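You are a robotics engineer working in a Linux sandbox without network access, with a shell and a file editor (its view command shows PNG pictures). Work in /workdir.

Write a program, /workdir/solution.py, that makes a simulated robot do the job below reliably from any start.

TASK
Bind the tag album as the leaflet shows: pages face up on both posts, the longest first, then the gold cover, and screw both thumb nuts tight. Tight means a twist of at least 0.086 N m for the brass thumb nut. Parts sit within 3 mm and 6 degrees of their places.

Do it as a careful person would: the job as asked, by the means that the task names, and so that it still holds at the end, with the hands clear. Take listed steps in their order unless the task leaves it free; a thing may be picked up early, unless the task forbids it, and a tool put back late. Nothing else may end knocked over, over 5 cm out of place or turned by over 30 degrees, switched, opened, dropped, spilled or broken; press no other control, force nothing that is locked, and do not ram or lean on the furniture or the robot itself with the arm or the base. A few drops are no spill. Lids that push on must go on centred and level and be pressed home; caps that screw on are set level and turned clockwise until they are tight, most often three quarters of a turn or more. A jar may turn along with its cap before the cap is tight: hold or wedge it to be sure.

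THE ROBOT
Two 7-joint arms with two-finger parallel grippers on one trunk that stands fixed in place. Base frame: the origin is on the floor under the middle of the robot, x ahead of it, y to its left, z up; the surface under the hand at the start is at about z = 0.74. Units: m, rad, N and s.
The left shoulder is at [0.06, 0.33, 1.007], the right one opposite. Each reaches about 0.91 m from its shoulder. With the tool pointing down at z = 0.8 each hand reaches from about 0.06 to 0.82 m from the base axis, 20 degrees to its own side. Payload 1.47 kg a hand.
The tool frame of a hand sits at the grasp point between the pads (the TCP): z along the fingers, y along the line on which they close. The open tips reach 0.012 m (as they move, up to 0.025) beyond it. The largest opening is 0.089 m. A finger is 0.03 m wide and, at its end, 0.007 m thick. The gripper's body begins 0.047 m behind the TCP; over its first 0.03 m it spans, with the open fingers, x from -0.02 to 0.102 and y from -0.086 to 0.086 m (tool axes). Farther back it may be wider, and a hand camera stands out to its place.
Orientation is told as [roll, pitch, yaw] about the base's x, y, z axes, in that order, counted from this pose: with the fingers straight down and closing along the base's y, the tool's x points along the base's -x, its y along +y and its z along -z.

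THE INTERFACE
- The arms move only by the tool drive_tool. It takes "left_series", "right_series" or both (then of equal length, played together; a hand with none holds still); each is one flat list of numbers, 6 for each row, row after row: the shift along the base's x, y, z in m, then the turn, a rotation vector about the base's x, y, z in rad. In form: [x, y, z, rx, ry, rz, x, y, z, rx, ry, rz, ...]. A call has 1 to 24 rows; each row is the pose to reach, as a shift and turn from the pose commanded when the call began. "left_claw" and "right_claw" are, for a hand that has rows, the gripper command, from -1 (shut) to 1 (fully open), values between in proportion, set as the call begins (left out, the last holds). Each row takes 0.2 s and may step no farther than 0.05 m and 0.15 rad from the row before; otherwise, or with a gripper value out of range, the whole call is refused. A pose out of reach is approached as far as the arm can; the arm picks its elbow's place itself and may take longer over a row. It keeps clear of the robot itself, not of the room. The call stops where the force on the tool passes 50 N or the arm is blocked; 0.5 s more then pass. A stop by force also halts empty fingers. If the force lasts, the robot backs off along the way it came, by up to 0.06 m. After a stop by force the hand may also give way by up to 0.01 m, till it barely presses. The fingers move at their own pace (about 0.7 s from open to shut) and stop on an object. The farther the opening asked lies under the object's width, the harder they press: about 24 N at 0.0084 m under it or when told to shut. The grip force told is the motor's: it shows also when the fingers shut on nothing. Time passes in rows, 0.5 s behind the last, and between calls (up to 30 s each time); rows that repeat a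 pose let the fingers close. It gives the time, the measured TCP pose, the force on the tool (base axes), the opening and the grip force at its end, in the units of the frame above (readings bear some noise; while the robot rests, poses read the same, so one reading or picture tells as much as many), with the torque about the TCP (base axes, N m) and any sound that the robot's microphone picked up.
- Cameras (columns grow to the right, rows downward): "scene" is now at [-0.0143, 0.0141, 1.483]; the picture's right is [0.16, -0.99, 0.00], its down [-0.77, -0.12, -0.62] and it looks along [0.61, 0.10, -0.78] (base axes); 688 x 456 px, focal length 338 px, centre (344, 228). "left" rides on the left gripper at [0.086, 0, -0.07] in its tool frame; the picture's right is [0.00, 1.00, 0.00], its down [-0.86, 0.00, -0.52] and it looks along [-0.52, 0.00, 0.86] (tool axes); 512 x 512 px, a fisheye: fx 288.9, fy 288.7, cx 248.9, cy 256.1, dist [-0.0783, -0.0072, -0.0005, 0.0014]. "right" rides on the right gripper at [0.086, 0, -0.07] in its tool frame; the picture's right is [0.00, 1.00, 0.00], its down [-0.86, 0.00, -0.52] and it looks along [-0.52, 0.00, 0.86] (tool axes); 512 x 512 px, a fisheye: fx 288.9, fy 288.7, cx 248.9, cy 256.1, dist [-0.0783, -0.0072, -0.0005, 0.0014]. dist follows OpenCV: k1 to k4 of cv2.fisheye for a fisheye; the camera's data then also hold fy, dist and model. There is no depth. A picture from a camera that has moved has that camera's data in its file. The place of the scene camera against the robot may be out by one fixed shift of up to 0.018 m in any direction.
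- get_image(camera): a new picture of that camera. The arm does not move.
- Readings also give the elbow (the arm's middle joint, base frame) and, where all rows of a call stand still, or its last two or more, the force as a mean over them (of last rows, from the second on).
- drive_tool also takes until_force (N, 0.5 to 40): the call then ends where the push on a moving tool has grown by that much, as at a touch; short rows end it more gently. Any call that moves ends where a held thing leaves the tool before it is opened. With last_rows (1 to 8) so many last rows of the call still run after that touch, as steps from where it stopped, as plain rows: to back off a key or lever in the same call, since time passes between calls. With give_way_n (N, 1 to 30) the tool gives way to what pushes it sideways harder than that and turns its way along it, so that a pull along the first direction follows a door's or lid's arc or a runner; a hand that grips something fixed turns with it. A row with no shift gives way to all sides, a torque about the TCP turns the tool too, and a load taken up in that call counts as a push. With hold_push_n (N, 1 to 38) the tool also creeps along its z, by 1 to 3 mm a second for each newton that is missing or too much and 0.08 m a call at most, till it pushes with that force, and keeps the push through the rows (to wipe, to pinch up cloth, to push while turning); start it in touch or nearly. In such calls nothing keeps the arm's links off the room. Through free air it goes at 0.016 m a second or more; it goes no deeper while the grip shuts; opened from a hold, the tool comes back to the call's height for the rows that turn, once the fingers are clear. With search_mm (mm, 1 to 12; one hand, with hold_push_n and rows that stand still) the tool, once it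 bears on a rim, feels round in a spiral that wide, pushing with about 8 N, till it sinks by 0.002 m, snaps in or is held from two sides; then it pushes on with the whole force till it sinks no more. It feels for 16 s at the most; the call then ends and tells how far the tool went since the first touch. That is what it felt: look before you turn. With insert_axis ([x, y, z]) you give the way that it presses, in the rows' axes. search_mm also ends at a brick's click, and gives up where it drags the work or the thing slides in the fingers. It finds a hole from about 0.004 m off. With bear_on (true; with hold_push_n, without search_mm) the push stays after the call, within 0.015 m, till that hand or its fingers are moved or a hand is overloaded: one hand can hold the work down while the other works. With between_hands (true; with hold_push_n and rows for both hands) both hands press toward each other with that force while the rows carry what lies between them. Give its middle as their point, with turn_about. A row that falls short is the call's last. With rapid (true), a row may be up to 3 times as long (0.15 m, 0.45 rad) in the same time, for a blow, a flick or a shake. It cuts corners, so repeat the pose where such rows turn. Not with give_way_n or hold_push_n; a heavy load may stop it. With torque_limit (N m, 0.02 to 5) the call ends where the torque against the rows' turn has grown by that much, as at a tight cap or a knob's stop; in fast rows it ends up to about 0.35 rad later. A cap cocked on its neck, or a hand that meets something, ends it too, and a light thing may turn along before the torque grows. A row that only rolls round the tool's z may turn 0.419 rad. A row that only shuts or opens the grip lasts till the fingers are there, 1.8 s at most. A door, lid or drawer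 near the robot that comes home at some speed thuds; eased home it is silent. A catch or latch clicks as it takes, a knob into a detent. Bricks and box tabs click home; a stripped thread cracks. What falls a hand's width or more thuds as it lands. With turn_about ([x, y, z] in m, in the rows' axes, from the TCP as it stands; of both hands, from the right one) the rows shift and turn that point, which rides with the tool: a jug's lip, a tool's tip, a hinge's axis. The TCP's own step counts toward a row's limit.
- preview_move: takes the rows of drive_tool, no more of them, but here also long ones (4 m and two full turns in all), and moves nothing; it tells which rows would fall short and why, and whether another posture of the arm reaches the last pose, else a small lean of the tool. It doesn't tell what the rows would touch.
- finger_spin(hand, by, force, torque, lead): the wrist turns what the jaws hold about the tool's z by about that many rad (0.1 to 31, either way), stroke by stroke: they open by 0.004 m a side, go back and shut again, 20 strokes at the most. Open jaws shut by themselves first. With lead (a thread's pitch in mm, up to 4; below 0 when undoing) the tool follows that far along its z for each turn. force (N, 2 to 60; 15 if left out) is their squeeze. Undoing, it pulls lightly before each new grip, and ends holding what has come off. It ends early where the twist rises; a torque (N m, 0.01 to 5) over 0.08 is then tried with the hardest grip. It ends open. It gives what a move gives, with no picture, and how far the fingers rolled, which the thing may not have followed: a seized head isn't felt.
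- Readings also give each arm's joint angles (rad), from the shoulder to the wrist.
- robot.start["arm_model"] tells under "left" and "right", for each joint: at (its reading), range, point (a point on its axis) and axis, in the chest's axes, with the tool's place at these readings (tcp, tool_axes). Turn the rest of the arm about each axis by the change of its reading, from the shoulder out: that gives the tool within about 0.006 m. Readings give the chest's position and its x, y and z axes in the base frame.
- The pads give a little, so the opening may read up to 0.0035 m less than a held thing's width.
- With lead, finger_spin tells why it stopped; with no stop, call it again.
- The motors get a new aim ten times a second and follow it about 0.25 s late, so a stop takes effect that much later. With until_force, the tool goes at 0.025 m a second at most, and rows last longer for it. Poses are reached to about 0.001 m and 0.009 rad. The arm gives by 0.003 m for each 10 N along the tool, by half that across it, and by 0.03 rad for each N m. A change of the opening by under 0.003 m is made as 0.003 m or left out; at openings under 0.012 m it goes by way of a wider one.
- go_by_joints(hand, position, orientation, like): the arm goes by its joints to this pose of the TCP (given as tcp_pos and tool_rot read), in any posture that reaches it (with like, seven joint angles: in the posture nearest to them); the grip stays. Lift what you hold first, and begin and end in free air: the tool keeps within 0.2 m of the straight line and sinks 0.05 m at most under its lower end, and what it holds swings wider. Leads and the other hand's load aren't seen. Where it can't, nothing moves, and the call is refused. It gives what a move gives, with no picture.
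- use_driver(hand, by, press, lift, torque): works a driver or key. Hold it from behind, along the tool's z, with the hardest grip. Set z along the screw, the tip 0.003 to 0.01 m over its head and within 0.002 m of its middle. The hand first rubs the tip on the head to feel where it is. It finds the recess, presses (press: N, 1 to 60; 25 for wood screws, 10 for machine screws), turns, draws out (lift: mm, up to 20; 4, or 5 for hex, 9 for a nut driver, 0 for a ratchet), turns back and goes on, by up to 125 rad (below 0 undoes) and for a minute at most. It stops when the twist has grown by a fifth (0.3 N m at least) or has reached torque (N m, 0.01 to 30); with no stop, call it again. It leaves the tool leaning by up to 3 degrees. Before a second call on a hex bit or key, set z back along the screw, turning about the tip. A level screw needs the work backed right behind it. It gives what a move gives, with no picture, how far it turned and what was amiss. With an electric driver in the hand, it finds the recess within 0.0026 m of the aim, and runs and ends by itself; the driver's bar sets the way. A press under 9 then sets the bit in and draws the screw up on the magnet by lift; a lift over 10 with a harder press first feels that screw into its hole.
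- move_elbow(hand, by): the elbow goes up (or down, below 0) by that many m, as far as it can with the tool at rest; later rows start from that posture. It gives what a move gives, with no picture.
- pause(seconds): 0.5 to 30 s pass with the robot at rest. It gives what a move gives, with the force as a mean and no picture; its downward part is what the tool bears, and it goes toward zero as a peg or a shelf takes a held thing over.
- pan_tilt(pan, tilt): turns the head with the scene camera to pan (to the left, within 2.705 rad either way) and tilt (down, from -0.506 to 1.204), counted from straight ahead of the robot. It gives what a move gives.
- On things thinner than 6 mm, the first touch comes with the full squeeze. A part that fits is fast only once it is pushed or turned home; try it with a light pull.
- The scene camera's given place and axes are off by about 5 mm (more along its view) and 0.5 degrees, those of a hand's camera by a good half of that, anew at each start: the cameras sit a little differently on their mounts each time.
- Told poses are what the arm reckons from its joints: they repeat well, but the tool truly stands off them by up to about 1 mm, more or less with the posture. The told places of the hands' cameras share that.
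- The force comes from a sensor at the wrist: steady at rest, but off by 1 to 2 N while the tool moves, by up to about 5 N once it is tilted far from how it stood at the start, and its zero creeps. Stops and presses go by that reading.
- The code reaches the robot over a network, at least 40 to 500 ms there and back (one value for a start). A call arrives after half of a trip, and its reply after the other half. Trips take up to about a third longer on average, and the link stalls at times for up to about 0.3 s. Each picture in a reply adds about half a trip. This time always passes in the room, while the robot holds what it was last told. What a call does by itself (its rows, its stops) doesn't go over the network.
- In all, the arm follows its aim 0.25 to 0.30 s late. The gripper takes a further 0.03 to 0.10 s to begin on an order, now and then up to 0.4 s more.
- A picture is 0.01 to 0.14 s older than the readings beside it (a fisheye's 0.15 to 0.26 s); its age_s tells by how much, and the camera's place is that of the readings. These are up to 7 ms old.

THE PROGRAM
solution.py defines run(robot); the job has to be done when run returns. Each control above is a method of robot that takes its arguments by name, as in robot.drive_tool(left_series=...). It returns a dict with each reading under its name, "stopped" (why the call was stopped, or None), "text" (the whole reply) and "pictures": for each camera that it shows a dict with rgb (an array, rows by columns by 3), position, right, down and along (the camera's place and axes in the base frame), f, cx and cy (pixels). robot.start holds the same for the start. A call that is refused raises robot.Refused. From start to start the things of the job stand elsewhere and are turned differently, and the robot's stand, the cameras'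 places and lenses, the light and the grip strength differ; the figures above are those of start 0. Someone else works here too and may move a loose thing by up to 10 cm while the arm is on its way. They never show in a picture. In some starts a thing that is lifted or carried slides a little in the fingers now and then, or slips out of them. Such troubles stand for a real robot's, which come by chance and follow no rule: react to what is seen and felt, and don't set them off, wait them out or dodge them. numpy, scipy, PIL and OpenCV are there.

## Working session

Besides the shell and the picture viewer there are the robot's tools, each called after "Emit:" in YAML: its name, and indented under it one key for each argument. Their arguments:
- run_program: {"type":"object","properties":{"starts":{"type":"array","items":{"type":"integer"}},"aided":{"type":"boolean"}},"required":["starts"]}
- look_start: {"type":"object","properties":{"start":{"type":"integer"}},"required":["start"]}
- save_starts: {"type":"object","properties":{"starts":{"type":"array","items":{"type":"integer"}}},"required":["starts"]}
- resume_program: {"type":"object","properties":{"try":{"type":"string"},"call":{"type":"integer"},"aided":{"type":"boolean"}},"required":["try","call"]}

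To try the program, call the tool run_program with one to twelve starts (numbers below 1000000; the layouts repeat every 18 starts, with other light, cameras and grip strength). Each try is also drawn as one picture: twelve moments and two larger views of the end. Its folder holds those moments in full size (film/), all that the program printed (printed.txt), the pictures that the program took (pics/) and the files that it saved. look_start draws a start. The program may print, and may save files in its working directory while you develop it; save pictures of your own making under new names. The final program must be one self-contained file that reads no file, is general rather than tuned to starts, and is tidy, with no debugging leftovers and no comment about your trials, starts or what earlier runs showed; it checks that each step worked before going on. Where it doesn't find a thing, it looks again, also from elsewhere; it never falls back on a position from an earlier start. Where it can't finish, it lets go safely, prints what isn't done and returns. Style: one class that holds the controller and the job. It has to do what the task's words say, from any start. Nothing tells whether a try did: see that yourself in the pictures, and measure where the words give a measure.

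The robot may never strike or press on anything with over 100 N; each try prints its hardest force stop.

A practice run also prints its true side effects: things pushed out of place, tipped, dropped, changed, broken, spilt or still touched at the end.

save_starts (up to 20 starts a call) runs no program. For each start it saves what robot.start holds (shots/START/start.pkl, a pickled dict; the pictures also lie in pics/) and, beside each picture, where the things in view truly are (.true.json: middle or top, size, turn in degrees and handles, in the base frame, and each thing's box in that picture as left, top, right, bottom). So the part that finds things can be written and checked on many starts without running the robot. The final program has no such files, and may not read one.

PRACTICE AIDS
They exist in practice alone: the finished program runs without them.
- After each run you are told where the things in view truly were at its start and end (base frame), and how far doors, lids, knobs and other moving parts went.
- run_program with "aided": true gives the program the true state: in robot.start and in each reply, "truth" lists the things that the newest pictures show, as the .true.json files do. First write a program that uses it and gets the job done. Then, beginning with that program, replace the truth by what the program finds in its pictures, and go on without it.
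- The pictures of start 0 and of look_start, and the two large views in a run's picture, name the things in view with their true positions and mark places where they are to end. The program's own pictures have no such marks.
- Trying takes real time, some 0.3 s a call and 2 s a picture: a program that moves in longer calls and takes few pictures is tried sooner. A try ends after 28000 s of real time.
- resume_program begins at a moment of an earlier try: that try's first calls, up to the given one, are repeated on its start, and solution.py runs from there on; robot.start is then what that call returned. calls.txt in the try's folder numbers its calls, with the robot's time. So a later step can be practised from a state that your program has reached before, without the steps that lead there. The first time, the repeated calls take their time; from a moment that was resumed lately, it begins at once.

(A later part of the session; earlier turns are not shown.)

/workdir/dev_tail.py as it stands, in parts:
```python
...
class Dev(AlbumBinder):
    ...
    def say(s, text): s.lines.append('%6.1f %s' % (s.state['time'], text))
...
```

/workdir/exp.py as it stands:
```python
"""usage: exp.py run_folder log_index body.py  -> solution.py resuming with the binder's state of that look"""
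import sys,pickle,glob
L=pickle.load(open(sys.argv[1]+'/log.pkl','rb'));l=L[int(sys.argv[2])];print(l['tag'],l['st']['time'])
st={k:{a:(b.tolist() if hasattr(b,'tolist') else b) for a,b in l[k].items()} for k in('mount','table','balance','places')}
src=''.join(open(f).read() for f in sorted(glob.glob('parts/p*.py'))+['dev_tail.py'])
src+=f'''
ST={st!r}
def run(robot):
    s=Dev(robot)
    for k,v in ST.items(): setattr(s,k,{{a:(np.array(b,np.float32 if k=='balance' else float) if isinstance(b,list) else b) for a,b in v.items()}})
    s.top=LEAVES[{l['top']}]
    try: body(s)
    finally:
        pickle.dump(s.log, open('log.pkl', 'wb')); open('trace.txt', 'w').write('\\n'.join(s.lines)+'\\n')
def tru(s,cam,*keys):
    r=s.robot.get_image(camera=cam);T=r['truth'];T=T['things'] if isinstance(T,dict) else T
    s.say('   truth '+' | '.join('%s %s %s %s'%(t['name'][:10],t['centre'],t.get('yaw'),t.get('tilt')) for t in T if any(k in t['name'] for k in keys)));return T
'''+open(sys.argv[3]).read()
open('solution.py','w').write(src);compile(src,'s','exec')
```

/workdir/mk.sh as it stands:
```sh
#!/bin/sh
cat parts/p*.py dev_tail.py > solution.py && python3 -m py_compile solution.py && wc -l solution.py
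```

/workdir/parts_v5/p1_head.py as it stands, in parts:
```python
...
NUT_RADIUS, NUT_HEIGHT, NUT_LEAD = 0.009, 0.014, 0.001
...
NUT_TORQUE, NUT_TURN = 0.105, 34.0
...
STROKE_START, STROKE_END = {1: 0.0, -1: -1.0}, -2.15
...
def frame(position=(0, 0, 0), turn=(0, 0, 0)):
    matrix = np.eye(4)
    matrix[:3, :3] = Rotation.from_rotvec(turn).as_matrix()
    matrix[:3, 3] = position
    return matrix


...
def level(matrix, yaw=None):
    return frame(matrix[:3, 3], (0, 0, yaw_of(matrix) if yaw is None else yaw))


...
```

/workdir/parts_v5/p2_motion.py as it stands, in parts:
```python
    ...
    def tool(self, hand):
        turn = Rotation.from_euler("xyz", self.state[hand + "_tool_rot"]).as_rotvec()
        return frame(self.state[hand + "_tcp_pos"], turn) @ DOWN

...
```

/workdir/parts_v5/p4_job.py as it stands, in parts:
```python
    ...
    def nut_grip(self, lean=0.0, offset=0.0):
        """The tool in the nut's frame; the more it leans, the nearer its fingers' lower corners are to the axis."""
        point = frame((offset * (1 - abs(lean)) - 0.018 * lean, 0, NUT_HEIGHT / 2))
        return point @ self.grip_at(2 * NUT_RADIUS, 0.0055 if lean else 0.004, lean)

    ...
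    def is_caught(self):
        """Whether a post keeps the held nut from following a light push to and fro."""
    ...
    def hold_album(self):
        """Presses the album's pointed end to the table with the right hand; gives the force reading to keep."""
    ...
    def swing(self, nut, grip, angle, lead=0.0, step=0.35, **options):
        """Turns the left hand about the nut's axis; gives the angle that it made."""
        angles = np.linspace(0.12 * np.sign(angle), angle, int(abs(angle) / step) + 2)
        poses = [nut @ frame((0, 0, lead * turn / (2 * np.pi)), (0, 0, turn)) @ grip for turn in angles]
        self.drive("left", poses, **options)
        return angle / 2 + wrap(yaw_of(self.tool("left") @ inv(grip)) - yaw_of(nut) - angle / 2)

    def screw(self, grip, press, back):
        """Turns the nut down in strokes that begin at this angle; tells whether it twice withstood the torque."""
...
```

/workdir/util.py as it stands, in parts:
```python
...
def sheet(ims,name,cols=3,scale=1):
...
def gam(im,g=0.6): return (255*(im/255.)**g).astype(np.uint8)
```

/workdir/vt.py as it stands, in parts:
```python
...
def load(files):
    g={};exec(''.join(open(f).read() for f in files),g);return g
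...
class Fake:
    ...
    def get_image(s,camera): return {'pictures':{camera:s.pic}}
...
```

View /workdir/my/show.png

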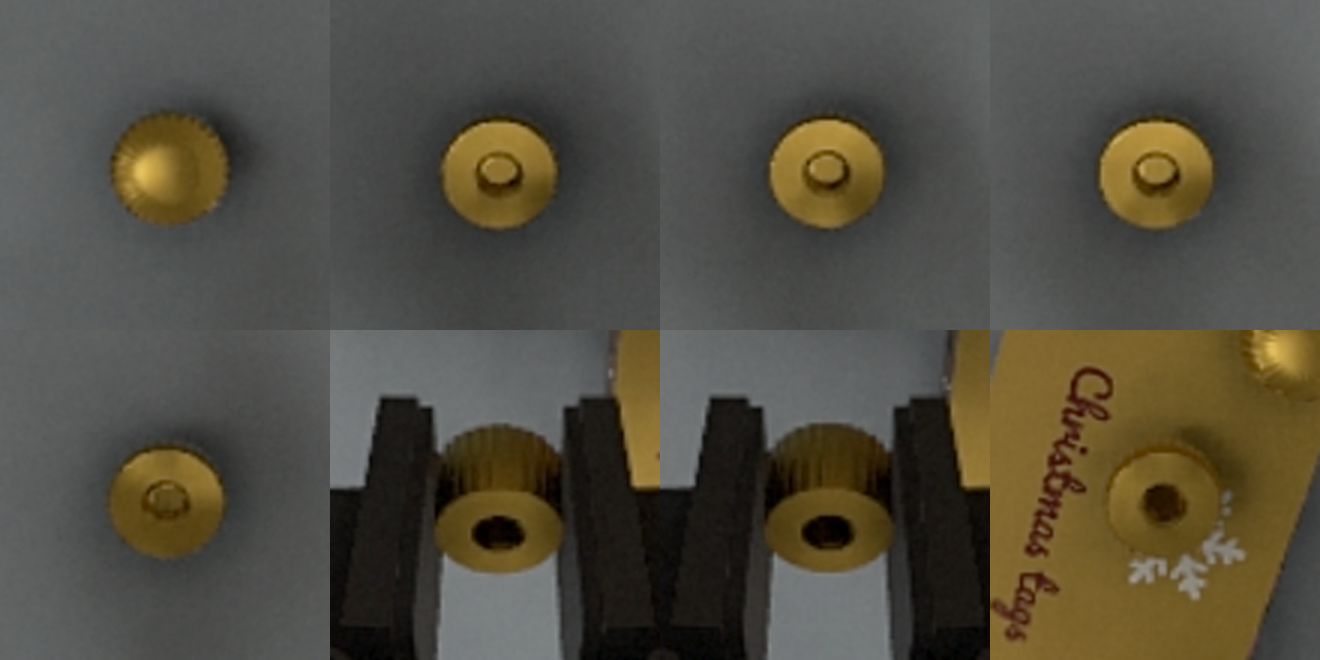

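```bash
cd /workdir && awk '$1>340' runs/031_start146/trace.txt | awk '!/stroke/ || /stopped/' | sed 's/the commanded pose.*//; s/stopped in row//' | cut -c1-200
```

```text
 347.8 #42 note thumb nut (array([ 0.7056, -0.0088,  0.7402]), array([0., 0.]))
 347.8 take thumb nut right shift x0.000 lean 0.15
 357.4 took None | F[-1.2, 0.0, 1.7] Tz0.00 w0.0179 g21 
 377.0 #43 note thumb nut (array([0.5514, 0.098 , 0.7399]), array([0., 0.]))
 377.0 take thumb nut left screw x0.000 lean 0.00
 383.6 took None | F[0.1, 0.1, 0.0] Tz0.00 w0.0179 g20 
 384.9    drive left gap [ 12.7 -10.1   2.7] {} F[0.2, -0.2, 0.3]  4 (left hand): the held thing left the tool; 
 384.9 #43 SETBACK the left arm was stopped:  4 (left hand): the held thing left the tool; 
 406.2 #46 note thumb nut (array([0.374 , 0.0024, 0.7399]), array([0., 0.]))
 415.8 #47 note thumb nut (array([0.3748, 0.0018, 0.7399]), array([0., 0.]))
 415.8 take thumb nut left screw x0.000 lean 0.00
 421.9 took None | F[0.1, 0.1, -0.2] Tz0.00 w0.0175 g21 
 425.5 nut carried q1.00 s0.66 [ 0.83 -0.   -1.  ] mm [-0.  0. -0.] deg | F[-0.1, -0.2, 0.0] Tz0.00 w0.0175 g21 
 431.8    drive left gap [-0.1  0.4 -2.7] {'until_force': 4.0} F[0.2, 0.0, 0.3]  14 (left hand): the force on the tool changed by as much as was asked; 
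 431.8 nut set [ 0.15  0.36 -2.32] mm [ 0.  -0.1  0. ] deg | F[0.2, 0.0, 0.3] Tz0.01 w0.0175 g20  14 (left hand): the force on the tool changed
 438.9    drive right gap [ 3.4  0.4 -4.8] {'until_force': 4.0} F[-0.1, -0.1, 0.5]  12 (right hand): the force on the tool changed by as much as was asked; 
 451.1 pushes [ 2.44 -1.82 -0.6 ] | F[0.1, -0.7, -1.1] Tz0.01 w0.0175 g20 
 564.5 stroke 33.97 | F[-0.4, 0.4, 0.0] Tz-0.06 w0.0179 g21  8 (left hand): the torque grew by the amount 
 575.5 stroke 34.01 | F[-0.5, 0.2, 0.0] Tz-0.08 w0.0179 g21  2 (left hand): the torque grew by the amount 
 598.2 #51 note thumb nut (array([0.5376, 0.1037, 0.7399]), array([0., 0.]))
 605.5 #52 note thumb nut (array([0.5377, 0.1038, 0.7399]), array([166.2,   0. ]))
 605.5 take thumb nut left tip x0.006 lean 0.00
 613.8 took None | F[0.2, -0.1, 0.2] Tz0.00 w0.0175 g20 
 629.5 #53 note thumb nut (array([0.4896, 0.0389, 0.7399]), array([0., 0.]))
 629.5 take thumb nut left tip x0.007 lean 0.00
 636.3 took None | F[-0.1, -0.6, 0.3] Tz0.00 w0.0175 g21 
 650.4 #54 note thumb nut (array([0.4881, 0.0351, 0.7399]), array([45.8,  0. ]))
 650.4 take thumb nut left tip x0.006 lean 0.00
 657.6 took None | F[-0.2, -0.5, -0.2] Tz0.00 w0.0179 g21 
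 671.8 #55 note thumb nut (array([0.4925, 0.0402, 0.7399]), array([0., 0.]))
 671.8 take thumb nut left screw x0.000 lean 0.00
 677.7 took None | F[-0.1, -0.3, 0.2] Tz0.01 w0.0175 g20 
 681.0 nut carried q0.98 s0.65 [ 0.83 -0.16 -1.  ] mm [0. 0. 0.] deg | F[-0.2, -0.2, -0.6] Tz0.00 w0.0175 g21 
 687.0    drive left gap [ 0.4  0.2 -2.1] {'until_force': 4.0} F[0.1, -0.5, 0.4]  14 (left hand): the force on the tool changed by as much as was asked; 
 687.0 nut set [-0.37  0.29 -2.92] mm [ 0.2 -0.1 -0.3] deg | F[0.1, -0.5, 0.4] Tz0.00 w0.0175 g21  14 (left hand): the force on the tool changed
 693.9    drive right gap [ 3.7  0.1 -4.9] {'until_force': 4.0} F[0.0, 0.0, 0.2]  12 (right hand): the force on the tool changed by as much as was asked; 
 703.6    drive left gap [-2.1  0.5 -1.2] {} F[-1.6, -2.4, -0.8] None
 705.1 pushes [-0.01 -2.84 -2.81] | F[-0.6, -2.8, -0.2] Tz0.00 w0.0175 g21 
 709.0 stroke 1.0 | F[-1.0, -0.4, -1.7] Tz-0.09 w0.0175 g21  6 (right hand): the force on the tool passed 
 723.2    drive left gap [-1.1 -2.5 -1.3] {'torque_limit': 0.105} F[0.2, 3.6, 0.3] None
 726.2    drive left gap [ 1.1  0.3 -1.7] {} F[-0.1, 0.0, 0.0] None
 899.1 stroke 35.42 | F[-0.4, -0.4, -0.1] Tz-0.09 w0.0179 g20  5 (left hand): the torque grew by the amount 
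 910.5 stroke 35.66 | F[-0.7, 0.9, -0.3] Tz-0.07 w0.0179 g21  3 (left hand): the torque grew by the amount 
```

```bash
cd /workdir && awk '$2>675 && $2<730' runs/031_start146/calls.txt | tr '\n' ';'; ls runs/031_start146/film | head -20; python3 - <<'E'
import pickle,numpy as np
for r in ['031_start146','023_start128','014_start110']:
    try:L=pickle.load(open(f'runs/{r}/log.pkl','rb'))
    except Exception as e: print(e);continue
    for i,l in enumerate(L):
        if 'set_nut' in l['tag']: s=l['st'];print(r,i,s['time'],s['left_joint angles'],s['left_elbow'],s['right_joint angles'],s['right_elbow'])
E
```

```text
359 676.4 s drive_tool;360 677.7 s drive_tool;361 679.8 s drive_tool;362 681.0 s pause;363 681.1 s get_image;364 683.3 s drive_tool;365 687.0 s drive_tool;366 690.9 s drive_tool;367 693.9 s drive_tool;368 695.1 s drive_tool;369 696.2 s drive_tool;370 697.3 s drive_tool;371 698.4 s drive_tool;372 699.5 s drive_tool;373 700.6 s drive_tool;374 702.1 s drive_tool;375 703.6 s drive_tool;376 705.1 s drive_tool;377 706.2 s drive_tool;378 707.3 s drive_tool;379 709.0 s drive_tool;380 710.3 s drive_tool;381 711.4 s drive_tool;382 712.7 s drive_tool;383 713.8 s drive_tool;384 714.9 s drive_tool;385 716.0 s drive_tool;386 717.2 s drive_tool;387 718.3 s drive_tool;388 719.4 s drive_tool;389 720.5 s drive_tool;390 721.5 s drive_tool;391 723.2 s drive_tool;392 724.5 s drive_tool;393 726.2 s drive_tool;394 727.5 s drive_tool;395 729.2 s drive_tool;00_0s.png
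01_57s.png
02_96s.png
03_155s.png
04_193s.png
05_242s.png
06_302s.png
07_372s.png
08_462s.png
09_636s.png
10_784s.png
11_922s.png
031_start146 48 425.5 [-0.15, 0.635, 0.728, 1.817, -0.529, 0.892, 1.972] [0.268, 0.3259, 1.2199] [0.382, -0.386, -0.691, 2.51, -0.3, 0.955, -1.667] [0.0051, -0.3878, 1.2942]
031_start146 56 681.0 [-0.463, 1.0, 1.225, 1.763, -1.023, 1.178, 2.238] [0.311, 0.3998, 1.1509] [0.564, -0.454, -0.855, 2.503, -0.412, 0.988, -1.576] [-0.001, -0.4161, 1.2849]
023_start128 44 372.2 [-0.08, 0.606, 0.644, 1.813, -0.457, 0.881, 1.936] [0.2629, 0.3151, 1.224] [0.405, -0.393, -0.714, 2.51, -0.312, 0.956, -1.658] [0.0041, -0.3909, 1.293]
023_start128 49 570.6 [-0.234, 0.688, 0.838, 1.813, -0.634, 0.927, 2.042] [0.276, 0.3411, 1.2109] [0.583, -0.459, -0.874, 2.499, -0.419, 0.993, -1.566] [-0.0008, -0.419, 1.2841]
[Errno 2] No such file or directory: 'runs/014_start110/log.pkl'
```

```bash
cd /workdir && cat > e11.py <<'E'
def body(s):
    s.load=Record(hand='left',width=.018,home=None,tries=0)
    grip=frame((-.00083,.00016,.001))@s.nut_grip()
    d=s.drive;n=[0]
    def drive(h,p,o=None,**k):
        r=d(h,p,o,**k);st=s.state;n[0]+=1
        s.say('%s n%d L%s FL%s R%s FR%s TR%s qL%s qR%s %s'%(h[0],len(p),np.round(s.tool('left')[:3,3]*1e3,1),st['left_contact_force'],np.round(s.tool('right')[:3,3]*1e3,1),st['right_contact_force'],st['right_wrist_torque'],np.round(st['left_joint angles'],2),np.round(st['right_joint angles'],2),(r or '')[:150]))
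        if 'torque_limit' in k or n[0] in(2,8): s.robot.get_image(camera='scene')
        if n[0]>24: raise RuntimeError('enough')
        return r
    s.drive=drive
    with suppress(RuntimeError):
        press=s.hold_album();s.is_caught();s.screw(grip,press,STROKE_START[-1])
E
python3 exp.py runs/031_start146 56 e11.py
```

```text
fasten/set_nut 681.0
```

Emit:
resume_program:
  try: "031_start146"
  call: 365

```text
start 146: the program ran to its end; ended at 727 s after 30 calls; force stops 0; side effects: album red is still touched; album nut is still touched; picture: runs/032_start146/film.png
truly, at the start (base frame, m): album back middle [0.593, 0.024, 0.751], turned -114.0 degrees; red album page middle [0.481, -0.175, 0.757], turned -91.0 degrees; green album page middle [0.622, 0.199, 0.757], turned -87.0 degrees; white album page middle [0.45, 0.189, 0.757], turned -87.0 degrees; blue album page middle [0.653, -0.179, 0.757], turned -91.0 degrees; pink album page middle [0.536, 0.194, 0.757], turned -87.0 degrees; gold album cover middle [0.567, -0.177, 0.757], turned -91.0 degrees; brass thumb nut middle [0.375, 0.003, 0.747], turned 29.0 degrees; brass thumb nut middle [0.706, -0.008, 0.747], turned -177.0 degrees; page rest middle [0.536, 0.194, 0.748], turned -87.0 degrees; page rest middle [0.567, -0.177, 0.748], turned -91.0 degrees; white joy topper middle [0.505, -0.34, 0.765], turned -90.0 degrees
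truly, at the end (base frame, m): album back middle [0.595, 0.027, 0.751], turned -112.0 degrees; red album page middle [0.597, 0.032, 0.744], turned -112.0 degrees; green album page middle [0.6, 0.037, 0.746], turned -112.0 degrees; white album page middle [0.602, 0.043, 0.749], turned -112.0 degrees; blue album page middle [0.604, 0.048, 0.751], turned -112.0 degrees; pink album page middle [0.606, 0.053, 0.753], turned -112.0 degrees; gold album cover middle [0.608, 0.058, 0.756], turned -112.0 degrees; brass thumb nut middle [0.634, 0.079, 0.764], turned -138.0 degrees; brass thumb nut middle [0.603, 0.092, 0.768], turned -41.0 degrees; page rest middle [0.536, 0.194, 0.748], turned -87.0 degrees; page rest middle [0.567, -0.177, 0.748], turned -91.0 degrees; album leaflet middle [0.86, -0.064, 0.873], turned -87.0 degrees; thick rainbow tag middle [0.655, -0.307, 0.763], turned -90.0 degrees; rainbow trimmings board middle [0.59, -0.34, 0.751], turned -90.0 degrees; white joy topper middle [0.505, -0.34, 0.765], turned -90.0 degrees; silver jewel middle [0.58, -0.38, 0.765], turned -90.0 degrees
```

```bash
cd /workdir && ./mk.sh && R=$(ls -d runs/* | tail -1); sed 's/  */ /g' $R/trace.txt | cut -c1-330; ls $R/pics
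```

```text
1044 solution.py
 691.1 r n16 L[602.6 91.4 788. ] FL[-0.5, -0.2, 0.5] R[567. -31.8 785.6] FR[0.1, 0.0, -0.5] TR[0.02, -0.01, -0.01] qL[-0.42 1.07 1.16 1.63 -1.05 1.18 2.15] qR[ 0.98 0.58 -0.54 2.02 1.51 0.59 -1.88] 
 693.8 drive right gap [ 3.3 0.5 -5.1] {'until_force': 4.0} F[0.0, 0.2, 0.3] stopped in row 10 (right hand): the force on the tool changed by as much as was asked; the commanded pose now lies on the row's line, as far along as the tool got
 693.8 r n12 L[602.5 91.2 788. ] FL[-0.5, 0.1, 0.1] R[568. -32.3 774. ] FR[0.0, 0.2, 0.3] TR[-0.03, 0.0, -0.01] qL[-0.42 1.07 1.16 1.63 -1.05 1.18 2.15] qR[ 0.96 0.6 -0.52 2.01 1.54 0.59 -1.91] stopped in row 10 (right hand): the force on the tool changed by as much as was asked; the commanded pose now lies on the row's line, as
 695.3 r n2 L[602.3 91.1 787.3] FL[-0.7, -0.9, -1.5] R[568.5 -30. 774.1] FR[0.5, 1.5, 4.5] TR[0.05, -0.05, -0.05] qL[-0.43 1.07 1.16 1.63 -1.05 1.17 2.15] qR[ 0.96 0.61 -0.52 2. 1.56 0.59 -1.93] 
 696.4 r n2 L[602.3 91. 787.2] FL[-1.0, -1.8, -2.3] R[568.5 -30. 773.9] FR[-0.2, 1.2, 7.6] TR[0.03, 0.0, -0.04] qL[-0.42 1.07 1.15 1.63 -1.05 1.18 2.15] qR[ 0.96 0.61 -0.52 2. 1.56 0.59 -1.93] 
 697.5 r n2 L[602.4 91. 787.2] FL[-0.6, -2.0, -2.6] R[568.5 -30. 773.8] FR[-1.8, -0.4, 10.0] TR[-0.01, 0.05, -0.03] qL[-0.42 1.07 1.15 1.63 -1.05 1.18 2.15] qR[ 0.96 0.61 -0.52 2. 1.56 0.59 -1.93] 
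 698.6 r n2 L[602.4 91. 787.3] FL[-0.5, -1.9, -2.5] R[568.5 -30. 773.8] FR[-0.2, -0.1, 9.5] TR[0.0, 0.0, -0.03] qL[-0.42 1.07 1.15 1.63 -1.05 1.18 2.15] qR[ 0.96 0.61 -0.52 2. 1.56 0.58 -1.93] 
 700.1 l n4 L[602.4 90.9 787.7] FL[0.1, 1.5, -2.0] R[568.5 -30. 773.9] FR[-0.2, -0.2, 9.5] TR[-0.01, 0.0, -0.04] qL[-0.42 1.07 1.15 1.63 -1.05 1.18 2.15] qR[ 0.96 0.61 -0.52 2. 1.57 0.58 -1.94] 
 701.6 l n4 L[602.6 91.1 787.1] FL[-1.1, -3.0, -2.5] R[568.4 -30. 773.8] FR[-0.1, 0.0, 9.1] TR[0.01, -0.02, -0.04] qL[-0.42 1.07 1.15 1.63 -1.05 1.17 2.15] qR[ 0.96 0.61 -0.52 2. 1.57 0.58 -1.94] 
 703.3 l n4 L[602.4 91.1 787.4] FL[-0.3, -1.1, -2.2] R[568.4 -29.9 773.8] FR[-0.1, 0.0, 9.5] TR[-0.01, -0.01, -0.01] qL[-0.42 1.07 1.15 1.63 -1.05 1.17 2.15] qR[ 0.96 0.61 -0.52 2. 1.57 0.58 -1.94] 
 703.3 pushes [ 1.42 -3.19 -1.12] | F[-0.3, -1.1, -2.2] Tz-0.01 w0.0175 g21 
 705.6 l n8 L[603.4 91.1 786.8] FL[1.3, 2.5, -1.1] R[568.5 -30. 773.8] FR[0.0, -0.3, 9.4] TR[0.02, 0.0, 0.0] qL[-0.48 1.23 1.33 1.61 -1.24 1.33 0.07] qR[ 0.96 0.61 -0.52 2. 1.57 0.58 -1.94] 
 705.6 stroke 2.15 | F[1.3, 2.5, -1.1] Tz0.02 w0.0175 g21 
 707.1 l n2 L[602.6 89.3 787.2] FL[-0.1, -0.3, -0.3] R[568.5 -30. 773.8] FR[0.1, -0.3, 9.3] TR[0.02, -0.01, 0.01] qL[-0.47 1.23 1.33 1.61 -1.24 1.33 0.06] qR[ 0.96 0.61 -0.52 2. 1.57 0.58 -1.94] 
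 708.8 l n5 L[602.8 91.2 789.6] FL[-0.5, -0.3, -0.1] R[568.5 -30. 773.8] FR[-0.3, -0.3, 9.6] TR[0.02, -0.01, -0.01] qL[-0.45 1.14 1.23 1.62 -1.13 1.25 1.18] qR[ 0.96 0.61 -0.52 2. 1.57 0.58 -1.94] 
 710.1 l n2 L[602.6 91.1 789.7] FL[-0.5, -1.2, 0.1] R[568.5 -29.9 773.8] FR[0.1, 0.1, 9.1] TR[0.01, -0.03, -0.03] qL[-0.45 1.14 1.23 1.62 -1.13 1.25 1.18] qR[ 0.96 0.61 -0.52 2. 1.57 0.58 -1.94] 
 711.8 l n5 L[602.9 91.9 789.7] FL[0.1, 2.2, -0.2] R[568.4 -29.9 773.8] FR[-0.1, -0.2, 9.4] TR[0.03, 0.0, -0.01] qL[-0.48 1.24 1.33 1.61 -1.24 1.34 0.06] qR[ 0.96 0.61 -0.52 2. 1.57 0.58 -1.94] 
 711.8 stroke 3.3 | F[0.1, 2.2, -0.2] Tz-0.01 w0.0175 g21 
 713.3 l n2 L[602.7 91.2 789.9] FL[0.2, -0.2, -0.2] R[568.4 -29.9 773.8] FR[0.1, 0.0, 9.3] TR[0.02, -0.01, 0.0] qL[-0.48 1.24 1.34 1.61 -1.24 1.34 0.06] qR[ 0.96 0.61 -0.52 2. 1.57 0.58 -1.94] 
 715.0 l n5 L[602.4 92.4 789.8] FL[0.3, -0.2, 0.1] R[568.4 -29.9 773.8] FR[0.2, 0.0, 9.1] TR[0.02, -0.02, 0.0] qL[-0.46 1.14 1.24 1.62 -1.14 1.25 1.18] qR[ 0.96 0.61 -0.52 2. 1.57 0.58 -1.94] 
 716.3 l n2 L[602.1 91.7 789.4] FL[-0.6, -1.7, 0.1] R[568.4 -29.6 773.8] FR[0.4, 0.6, 8.5] TR[0.01, -0.03, -0.02] qL[-0.46 1.14 1.24 1.62 -1.14 1.25 1.18] qR[ 0.96 0.61 -0.52 2. 1.57 0.58 -1.94] 
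 717.4 r n2 L[602.1 91.7 789.4] FL[-0.5, -2.4, -0.1] R[568.4 -29.6 773.8] FR[0.3, 0.2, 9.0] TR[0.05, 0.0, -0.01] qL[-0.46 1.14 1.24 1.62 -1.14 1.25 1.18] qR[ 0.96 0.61 -0.52 2. 1.57 0.58 -1.94] 
 718.5 r n2 L[602.1 91.7 789.4] FL[-0.7, -2.4, 0.0] R[568.4 -29.6 773.8] FR[0.2, 0.3, 9.4] TR[0.02, -0.01, 0.0] qL[-0.46 1.14 1.24 1.62 -1.14 1.25 1.18] qR[ 0.96 0.61 -0.52 2. 1.57 0.58 -1.94] 
 720.2 l n5 L[602.6 92.2 789.4] FL[0.3, -0.9, -0.3] R[568.4 -29.6 773.8] FR[0.4, 0.5, 8.9] TR[0.03, 0.0, -0.01] qL[-0.48 1.23 1.33 1.62 -1.24 1.33 0.06] qR[ 0.96 0.61 -0.52 2. 1.57 0.58 -1.94] 
 720.2 stroke 4.45 | F[0.3, -0.9, -0.3] Tz-0.01 w0.0175 g20 
 721.7 l n2 L[602.4 92.2 789.5] FL[0.1, -0.1, -0.3] R[568.4 -29.6 773.8] FR[0.3, 0.4, 9.2] TR[0.03, 0.0, -0.02] qL[-0.48 1.23 1.33 1.62 -1.24 1.33 0.06] qR[ 0.96 0.61 -0.52 2. 1.57 0.58 -1.94] 
 723.5 l n5 L[602.6 92.2 789.5] FL[0.0, -0.4, 0.1] R[568.4 -29.6 773.8] FR[1.1, 0.9, 8.0] TR[0.03, -0.03, -0.04] qL[-0.46 1.15 1.25 1.62 -1.15 1.25 1.18] qR[ 0.96 0.61 -0.52 2. 1.57 0.58 -1.94] 
 724.8 l n2 L[602.3 91.7 789.2] FL[0.3, 0.0, -0.1] R[568.4 -29.6 773.8] FR[0.5, 0.6, 8.7] TR[0.0, 0.0, -0.01] qL[-0.46 1.15 1.25 1.62 -1.15 1.25 1.19] qR[ 0.96 0.61 -0.52 2. 1.57 0.58 -1.94] 
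 725.8 r n2 L[602.3 91.7 789.2] FL[0.8, 0.4, -0.1] R[568.6 -29.6 773.7] FR[-2.2, -0.7, 11.3] TR[-0.01, 0.06, -0.01] qL[-0.46 1.15 1.25 1.62 -1.15 1.25 1.19] qR[ 0.96 0.61 -0.52 2. 1.56 0.59 -1.93] 
 726.9 r n2 L[602.3 91.7 789.2] FL[0.8, 0.3, -0.1] R[568.5 -29.6 773.7] FR[-0.9, -0.5, 11.4] TR[-0.02, 0.03, 0.01] qL[-0.46 1.15 1.25 1.62 -1.15 1.25 1.19] qR[ 0.96 0.61 -0.52 2. 1.57 0.58 -1.94] 
410_scene.json
410_scene.png
417_scene.json
417_scene.png
420_scene.json
420_scene.png
425_scene.json
425_scene.png
432_scene.json
432_scene.png
```

```bash
cd /workdir && cat > solution.py <<'E'
def run(robot):
    s = robot.start
    print({k: s[k] for k in s if k.startswith(("left", "right", "time", "stopped"))})
    print(s["text"][:500])
    for c in ("scene", "right"): robot.get_image(camera=c)
E
```

```text
(no output)
```

Emit:
resume_program:
  try: "031_start146"
  call: 378

```text
start 146: the program ran to its end; ended at 708 s after 2 calls; force stops 0; side effects: album red is still touched; album nut is still touched; picture: runs/033_start146/film.png
truly, at the start (base frame, m): album back middle [0.593, 0.024, 0.751], turned -114.0 degrees; red album page middle [0.481, -0.175, 0.757], turned -91.0 degrees; green album page middle [0.622, 0.199, 0.757], turned -87.0 degrees; white album page middle [0.45, 0.189, 0.757], turned -87.0 degrees; blue album page middle [0.653, -0.179, 0.757], turned -91.0 degrees; pink album page middle [0.536, 0.194, 0.757], turned -87.0 degrees; gold album cover middle [0.567, -0.177, 0.757], turned -91.0 degrees; brass thumb nut middle [0.375, 0.003, 0.747], turned 29.0 degrees; brass thumb nut middle [0.706, -0.008, 0.747], turned -177.0 degrees; page rest middle [0.536, 0.194, 0.748], turned -87.0 degrees; page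 rest middle [0.567, -0.177, 0.748], turned -91.0 degrees; white joy topper middle [0.505, -0.34, 0.765], turned -90.0 degrees
truly, at the end (base frame, m): album back middle [0.593, 0.027, 0.751], turned -114.0 degrees; red album page middle [0.596, 0.032, 0.744], turned -113.0 degrees; green album page middle [0.599, 0.036, 0.746], turned -113.0 degrees; white album page middle [0.601, 0.042, 0.749], turned -113.0 degrees; blue album page middle [0.603, 0.047, 0.751], turned -113.0 degrees; pink album page middle [0.605, 0.052, 0.753], turned -113.0 degrees; gold album cover middle [0.607, 0.057, 0.756], turned -113.0 degrees; brass thumb nut middle [0.634, 0.078, 0.764], turned -139.0 degrees; brass thumb nut middle [0.603, 0.092, 0.77], turned -149.0 degrees; page rest middle [0.536, 0.194, 0.748], turned -87.0 degrees; page rest middle [0.567, -0.177, 0.748], turned -91.0 degrees; album leaflet middle [0.86, -0.064, 0.873], turned -87.0 degrees; thick rainbow tag middle [0.655, -0.307, 0.763], turned -90.0 degrees; rainbow trimmings board middle [0.59, -0.34, 0.751], turned -90.0 degrees
{'stopped': None, 'time': 707.3, 'left_tcp_pos': [0.6025, 0.0908, 0.7885], 'left_tool_rot': [0.005, -0.003, -1.979], 'left_contact_force': [-0.6, -2.9, -0.4], 'left_wrist_torque': [-0.01, -0.02, 0.0], 'left_width': 0.0175, 'left_grasp_force': 20.7, 'left_joint angles': [-0.424, 1.066, 1.155, 1.63, -1.047, 1.173, 2.152], 'left_elbow': [0.3229, 0.396, 1.1301], 'right_tcp_pos': [0.5697, -0.0295, 0.7737], 'right_tool_rot': [0.004, 0.609, -1.977], 'right_contact_force': [-1.0, -0.7, 10.6], 'right_wrist_torque': [0.05, 0.01, -0.03], 'right_width': 0.0179, 'right_grasp_force': 0.8, 'right_joint angles': [0.946, 0.607, -0.511, 1.998, 1.552, 0.593, -1.939], 'right_elbow': [0.201, -0.1792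, 1.2211], "right joints allow a turn about the tool's z of": [4.887, -1.047]}
time: 707.3
left_tcp_pos: [0.6025, 0.0908, 0.7885]
left_tool_rot: [0.005, -0.003, -1.979]
left_contact_force: [-0.6, -2.9, -0.4]
left_wrist_torque: [-0.01, -0.02, 0.0]
left_width: 0.0175
left_grasp_force: 20.7
left_joint angles: [-0.424, 1.066, 1.155, 1.63, -1.047, 1.173, 2.152]
left_elbow: [0.3229, 0.396, 1.1301]
right_tcp_pos: [0.5697, -0.0295, 0.7737]
right_tool_rot: [0.004, 0.609, -1.977]
right_contact_force: [-1.0, -0.7, 10.6]
right_wrist_torque: [0.05, 0.01, -0.03]
right_width: 0.0179
righ
```

Emit:
resume_program:
  try: "031_start146"
  call: 379

```text
start 146: the program ran to its end; ended at 710 s after 2 calls; force stops 1, the hardest at 50 N; side effects: album red is still touched; album nut is still touched; picture: runs/034_start146/film.png
truly, at the start (base frame, m): album back middle [0.593, 0.024, 0.751], turned -114.0 degrees; red album page middle [0.481, -0.175, 0.757], turned -91.0 degrees; green album page middle [0.622, 0.199, 0.757], turned -87.0 degrees; white album page middle [0.45, 0.189, 0.757], turned -87.0 degrees; blue album page middle [0.653, -0.179, 0.757], turned -91.0 degrees; pink album page middle [0.536, 0.194, 0.757], turned -87.0 degrees; gold album cover middle [0.567, -0.177, 0.757], turned -91.0 degrees; brass thumb nut middle [0.375, 0.003, 0.747], turned 29.0 degrees; brass thumb nut middle [0.706, -0.008, 0.747], turned -177.0 degrees; page rest middle [0.536, 0.194, 0.748], turned -87.0 degrees; page rest middle [0.567, -0.177, 0.748], turned -91.0 degrees; white joy topper middle [0.505, -0.34, 0.765], turned -90.0 degrees
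truly, at the end (base frame, m): album back middle [0.6, 0.026, 0.752], turned -108.0 degrees; red album page middle [0.603, 0.031, 0.744], turned -108.0 degrees; green album page middle [0.605, 0.036, 0.747], turned -108.0 degrees; white album page middle [0.606, 0.042, 0.749], turned -108.0 degrees; blue album page middle [0.608, 0.047, 0.752], turned -108.0 degrees; pink album page middle [0.609, 0.052, 0.754], turned -108.0 degrees; gold album cover middle [0.611, 0.058, 0.757], turned -108.0 degrees; brass thumb nut middle [0.636, 0.081, 0.765], turned -134.0 degrees; brass thumb nut middle [0.604, 0.091, 0.769], turned 159.0 degrees; page rest middle [0.536, 0.194, 0.748], turned -87.0 degrees; page rest middle [0.567, -0.177, 0.748], turned -91.0 degrees; album leaflet middle [0.86, -0.064, 0.873], turned -87.0 degrees; thick rainbow tag middle [0.655, -0.307, 0.763], turned -90.0 degrees; rainbow trimmings board middle [0.59, -0.34, 0.751], turned -90.0 degrees
{'stopped': 'stopped in row 6 (right hand): the force on the tool passed its limit at 50 N (the readings are from after the stop); the commanded pose is now the measured one', 'time': 709.0, 'left_tcp_pos': [0.6031, 0.0903, 0.7883], 'left_tool_rot': [-0.002, -0.003, -2.979], 'left_contact_force': [-1.0, -0.4, -1.7], 'left_wrist_torque': [0.06, -0.02, -0.09], 'left_width': 0.0175, 'left_grasp_force': 20.6, 'left_joint angles': [-0.45, 1.155, 1.246, 1.609, -1.143, 1.26, 1.183], 'left_elbow': [0.3289, 0.405, 1.1101], 'right_tcp_pos': [0.5703, -0.0299, 0.7742], 'right_tool_rot': [0.002, 0.611, -1.981], 'right_contact_force': [0.3, 0.0, 0.3], 'right_wrist_torque': [0.0, -0.05, -0.04], 'right_width': 0.0179, 'right_grasp_force': 0.2, 'right_joint angles': [0.946, 0.606, -0.511, 1.998, 1.553, 0.593, -1.939], 'right_elbow':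 [0.201, -0.1792, 1.2221], "left joints allow a turn about the tool's z of": [4.189, -2.967], 'stopped in row 6 (right hand)': 'the force on the tool passed its limit at 50 N (the readings are from after the stop); the commanded pose is now the measured one'}
time: 709.0
left_tcp_pos: [0.6031, 0.0903, 0.7883]
left_tool_rot: [-0.002, -0.003, -2.979]
left_contact_force: [-1.0, -0.4, -1.7]
left_wrist_torque: [0.06, -0.02, -0.09]
left_width: 0.0175
left_grasp_force: 20.6
left_joint angles: [-0.45, 1.155, 1.246, 1.609, -1.143, 1.26, 1.183]
left_elbow: [0.3289, 0.405, 1.1101]
right_tcp_pos: [0.5703, -0.0299, 0.7742]
right_tool_rot: [0.002, 0.611, -1.981]
right_contact_force: [0.3, 0.0, 0.3]
right_wrist_torque: [0.0, -0.05, -0.04]
right_width: 0.0179
right_
```

```bash
cd /workdir && cp solution.py peek.py && ./mk.sh
```

```text
1044 solution.py
```

```bash
cd /workdir && python3 - <<'E'
from util import *
import glob
ims=[]
for r in('033','034'):
    f=glob.glob(f'runs/{r}_start146/pics/*scene.png')[0];i=cv2.imread(f)[...,::-1];ims.append(cv2.resize(gam(i[100:330,220:500],.7),None,fx=2.2,fy=2.2,interpolation=cv2.INTER_CUBIC))
    f=glob.glob(f'runs/{r}_start146/pics/*right.png')[0];i=cv2.imread(f)[...,::-1];ims.append(cv2.resize(gam(i[230:480,110:390],.7),None,fx=2,fy=2,interpolation=cv2.INTER_CUBIC))
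sheet(ims,'show',2)
E
```

```text
(no output)
```

View /workdir/my/show.png

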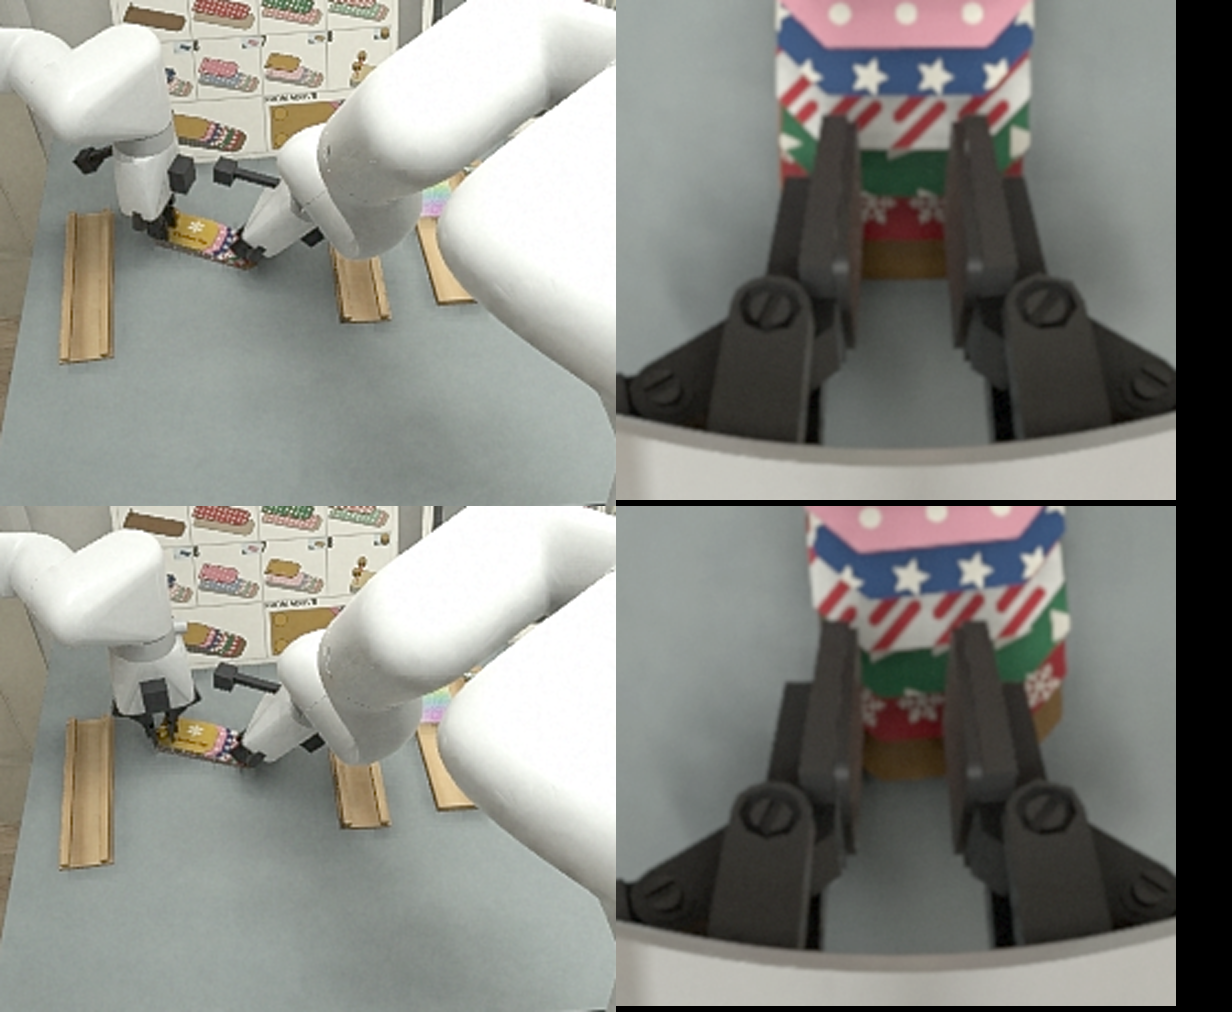

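```bash
cd /workdir && cat > e12.py <<'E'
def body(s):
    s.load=Record(hand='left',width=.018,home=None,tries=0)
    grip=frame((-.00083,.00016,.001))@s.nut_grip()
    axis=level(s.tool('left')@inv(grip));a=0
    for k in range(16):
        a-=.1
        s.drive('left',[axis@frame((0,0,NUT_LEAD*a/6.283),(0,0,a))@grip]);st=s.state
        T=st['truth'];T=T['things'] if isinstance(T,dict) else T
        s.say('a%.1f L%s FL%s TL%s FR%s %s'%(a,np.round(s.tool('left')[:3,3]*1e3,1),st['left_contact_force'],st['left_wrist_torque'],st['right_contact_force'],(st['stopped'] or '')[:90]))
    tru(s,'scene','nut','back')
E
python3 exp.py runs/031_start146 56 e12.py
```

```text
fasten/set_nut 681.0
```

Emit:
resume_program:
  try: "031_start146"
  call: 378
  aided: true

```text
start 146: the program ran to its end; ended at 722 s after 17 calls; force stops 0; side effects: album red is still touched; album nut is still touched; picture: runs/035_start146/film.png
truly, at the start (base frame, m): album back middle [0.593, 0.024, 0.751], turned -114.0 degrees; red album page middle [0.481, -0.175, 0.757], turned -91.0 degrees; green album page middle [0.622, 0.199, 0.757], turned -87.0 degrees; white album page middle [0.45, 0.189, 0.757], turned -87.0 degrees; blue album page middle [0.653, -0.179, 0.757], turned -91.0 degrees; pink album page middle [0.536, 0.194, 0.757], turned -87.0 degrees; gold album cover middle [0.567, -0.177, 0.757], turned -91.0 degrees; brass thumb nut middle [0.375, 0.003, 0.747], turned 29.0 degrees; brass thumb nut middle [0.706, -0.008, 0.747], turned -177.0 degrees; page rest middle [0.536, 0.194, 0.748], turned -87.0 degrees; page rest middle [0.567, -0.177, 0.748], turned -91.0 degrees; white joy topper middle [0.505, -0.34, 0.765], turned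 -90.0 degrees
truly, at the end (base frame, m): album back middle [0.594, 0.026, 0.751], turned -114.0 degrees; red album page middle [0.597, 0.031, 0.744], turned -114.0 degrees; green album page middle [0.599, 0.036, 0.746], turned -114.0 degrees; white album page middle [0.601, 0.042, 0.749], turned -114.0 degrees; blue album page middle [0.604, 0.047, 0.751], turned -114.0 degrees; pink album page middle [0.606, 0.051, 0.754], turned -113.0 degrees; gold album cover middle [0.608, 0.057, 0.756], turned -114.0 degrees; brass thumb nut middle [0.635, 0.077, 0.764], turned -140.0 degrees; brass thumb nut middle [0.604, 0.091, 0.769], turned 120.0 degrees; page rest middle [0.536, 0.194, 0.748], turned -87.0 degrees; page rest middle [0.567, -0.177, 0.748], turned -91.0 degrees; album leaflet middle [0.86, -0.064, 0.873], turned -87.0 degrees; thick rainbow tag middle [0.655, -0.307, 0.763], turned -90.0 degrees; rainbow trimmings board middle [0.59, -0.34, 0.751], turned -90.0 degrees
```

```bash
cd /workdir && ./mk.sh && R=$(ls -d runs/* | tail -1); sed 's/  */ /g' $R/trace.txt | cut -c1-230
```

```text
1044 solution.py
 708.2 a-0.1 L[602.4 90.6 788.5] FL[-0.4, -1.5, -0.5] TL[0.0, -0.05, 0.0] FR[-0.9, -0.8, 10.4] 
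 709.1 a-0.2 L[603. 90.5 787.4] FL[-1.7, -1.3, 0.0] TL[0.1, -0.06, 0.0] FR[-0.9, -0.7, 9.9] 
 710.0 a-0.3 L[602.7 90.8 787.8] FL[-0.4, -1.1, -0.3] TL[0.05, -0.03, 0.0] FR[-0.8, -0.6, 10.1] 
 710.9 a-0.4 L[603. 90.5 787.6] FL[-1.5, -0.5, -0.4] TL[0.06, 0.07, 0.0] FR[-0.7, -0.5, 10.1] 
 711.8 a-0.5 L[603. 90.7 787.9] FL[-0.4, -0.3, -0.3] TL[0.01, 0.03, 0.0] FR[-0.9, -0.7, 10.2] 
 712.7 a-0.6 L[602.9 90.8 787.9] FL[0.0, -0.5, -0.2] TL[0.07, 0.0, 0.0] FR[-0.9, -0.7, 10.5] 
 713.5 a-0.7 L[602.8 90.9 787.9] FL[0.0, -0.2, 0.0] TL[0.05, 0.0, 0.0] FR[-0.8, -0.7, 10.2] 
 714.5 a-0.8 L[602.8 90.5 788.3] FL[0.1, -0.5, -0.2] TL[0.08, 0.0, 0.0] FR[-0.9, -0.8, 10.6] 
 715.3 a-0.9 L[602.6 90.4 788.3] FL[0.1, -0.4, -0.3] TL[0.09, 0.01, 0.0] FR[-2.0, -1.4, 12.2] 
 716.2 a-1.0 L[602.7 90.7 787.3] FL[-0.2, -0.5, -1.2] TL[0.08, -0.04, 0.0] FR[-1.8, -1.1, 12.0] 
 717.1 a-1.1 L[602.7 90.6 787.4] FL[0.2, 1.8, -1.9] TL[0.1, -0.06, 0.0] FR[-1.7, -1.2, 12.2] 
 718.0 a-1.2 L[602.8 90.6 787.5] FL[0.5, 2.9, -1.7] TL[0.06, -0.01, 0.01] FR[-1.7, -1.0, 12.0] 
 719.0 a-1.3 L[602.9 90.6 787.3] FL[0.0, 2.9, -1.9] TL[0.04, -0.06, 0.01] FR[-1.8, -1.1, 12.2] 
 720.0 a-1.4 L[602.9 90.7 787.3] FL[-0.1, 2.2, -2.1] TL[0.09, -0.06, 0.01] FR[-2.2, -1.6, 12.2] 
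 720.9 a-1.5 L[603. 90.6 787.6] FL[0.6, 2.6, -2.2] TL[0.1, -0.03, 0.01] FR[-1.9, -1.2, 12.1] 
 721.8 a-1.6 L[603.1 90.7 787.3] FL[0.3, 3.1, -1.5] TL[0.08, -0.03, 0.01] FR[-1.6, -1.0, 12.0] 
 721.8 truth album back [0.594, 0.026, 0.751] -114.0 0 | brass thum [0.635, 0.077, 0.764] -140.0 0 | brass thum [0.604, 0.091, 0.769] 120.0 0
```

```bash
cd /workdir && cat > e13.py <<'E'
def body(s):
    s.load=Record(hand='left',width=.018,home=None,tries=0)
    grip=frame((-.00083,.00016,.001))@s.nut_grip()
    axis=level(s.tool('left')@inv(grip))
    s.aim['left']=frame(OFF)@s.aim['left']
    t=s.swing(axis,grip,STROKE_END,NUT_LEAD,STEP,torque_limit=NUT_TORQUE);st=s.state
    print('step',STEP,OFF,'turn %.2f L%s FL%s FR%s %s'%(t,np.round(s.tool('left')[:3,3]*1e3,1),st['left_contact_force'],st['right_contact_force'],(st['stopped'] or '')[:90]))
E
cat > v13.sh <<'E'
#!/bin/sh
(cat e13.py; echo "STEP=$1;OFF=($2)") > /tmp/b.py; python3 exp.py runs/031_start146 56 /tmp/b.py >/dev/null
E
chmod +x v13.sh; ./v13.sh .35 0,0,0
```

```text
(no output)
```

Emit:
resume_program:
  try: "031_start146"
  call: 378

```text
start 146: the program ran to its end; ended at 710 s after 1 calls; force stops 0; side effects: album red is still touched; album nut is still touched; picture: runs/036_start146/film.png
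truly, at the start (base frame, m): album back middle [0.593, 0.024, 0.751], turned -114.0 degrees; red album page middle [0.481, -0.175, 0.757], turned -91.0 degrees; green album page middle [0.622, 0.199, 0.757], turned -87.0 degrees; white album page middle [0.45, 0.189, 0.757], turned -87.0 degrees; blue album page middle [0.653, -0.179, 0.757], turned -91.0 degrees; pink album page middle [0.536, 0.194, 0.757], turned -87.0 degrees; gold album cover middle [0.567, -0.177, 0.757], turned -91.0 degrees; brass thumb nut middle [0.375, 0.003, 0.747], turned 29.0 degrees; brass thumb nut middle [0.706, -0.008, 0.747], turned -177.0 degrees; page rest middle [0.536, 0.194, 0.748], turned -87.0 degrees; page rest middle [0.567, -0.177, 0.748], turned -91.0 degrees; white joy topper middle [0.505, -0.34, 0.765], turned -90.0 degrees
truly, at the end (base frame, m): album back middle [0.594, 0.027, 0.751], turned -114.0 degrees; red album page middle [0.596, 0.032, 0.744], turned -114.0 degrees; green album page middle [0.599, 0.036, 0.746], turned -114.0 degrees; white album page middle [0.601, 0.042, 0.749], turned -114.0 degrees; blue album page middle [0.604, 0.047, 0.751], turned -113.0 degrees; pink album page middle [0.606, 0.052, 0.754], turned -113.0 degrees; gold album cover middle [0.608, 0.057, 0.756], turned -113.0 degrees; brass thumb nut middle [0.635, 0.077, 0.764], turned -139.0 degrees; brass thumb nut middle [0.604, 0.091, 0.768], turned 89.0 degrees; page rest middle [0.536, 0.194, 0.748], turned -87.0 degrees; page rest middle [0.567, -0.177, 0.748], turned -91.0 degrees; album leaflet middle [0.86, -0.064, 0.873], turned -87.0 degrees; thick rainbow tag middle [0.655, -0.307, 0.763], turned -90.0 degrees; rainbow trimmings board middle [0.59, -0.34,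 0.751], turned -90.0 degrees
step 0.35 (0, 0, 0) turn -2.15 L[603.2  91.4 787.2] FL[1.4, 3.0, -1.5] FR[-2.2, -1.3, 12.8]
```

```bash
cd /workdir && ./v13.sh .35 0,.0007,0
```

```text
(no output)
```

Emit:
resume_program:
  try: "031_start146"
  call: 378

```text
start 146: the program ran to its end; ended at 710 s after 1 calls; force stops 0; side effects: album red is still touched; album nut is still touched; picture: runs/037_start146/film.png
truly, at the start (base frame, m): album back middle [0.593, 0.024, 0.751], turned -114.0 degrees; red album page middle [0.481, -0.175, 0.757], turned -91.0 degrees; green album page middle [0.622, 0.199, 0.757], turned -87.0 degrees; white album page middle [0.45, 0.189, 0.757], turned -87.0 degrees; blue album page middle [0.653, -0.179, 0.757], turned -91.0 degrees; pink album page middle [0.536, 0.194, 0.757], turned -87.0 degrees; gold album cover middle [0.567, -0.177, 0.757], turned -91.0 degrees; brass thumb nut middle [0.375, 0.003, 0.747], turned 29.0 degrees; brass thumb nut middle [0.706, -0.008, 0.747], turned -177.0 degrees; page rest middle [0.536, 0.194, 0.748], turned -87.0 degrees; page rest middle [0.567, -0.177, 0.748], turned -91.0 degrees; white joy topper middle [0.505, -0.34, 0.765], turned -90.0 degrees
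truly, at the end (base frame, m): album back middle [0.594, 0.026, 0.751], turned -114.0 degrees; red album page middle [0.597, 0.031, 0.744], turned -114.0 degrees; green album page middle [0.6, 0.036, 0.746], turned -114.0 degrees; white album page middle [0.601, 0.042, 0.749], turned -114.0 degrees; blue album page middle [0.604, 0.047, 0.751], turned -114.0 degrees; pink album page middle [0.606, 0.051, 0.754], turned -114.0 degrees; gold album cover middle [0.608, 0.057, 0.756], turned -114.0 degrees; brass thumb nut middle [0.635, 0.077, 0.764], turned -140.0 degrees; brass thumb nut middle [0.604, 0.091, 0.768], turned 89.0 degrees; page rest middle [0.536, 0.194, 0.748], turned -87.0 degrees; page rest middle [0.567, -0.177, 0.748], turned -91.0 degrees; album leaflet middle [0.86, -0.064, 0.873], turned -87.0 degrees; thick rainbow tag middle [0.655, -0.307, 0.763], turned -90.0 degrees; rainbow trimmings board middle [0.59, -0.34, 0.751], turned -90.0 degrees
step 0.35 (0, 0.0007, 0) turn -2.15 L[603.7  91.2 787.2] FL[0.9, 3.2, -1.5] FR[-1.9, -1.1, 12.3]
```

```bash
cd /workdir && ./v13.sh .1 0,.0007,0
```

```text
(no output)
```

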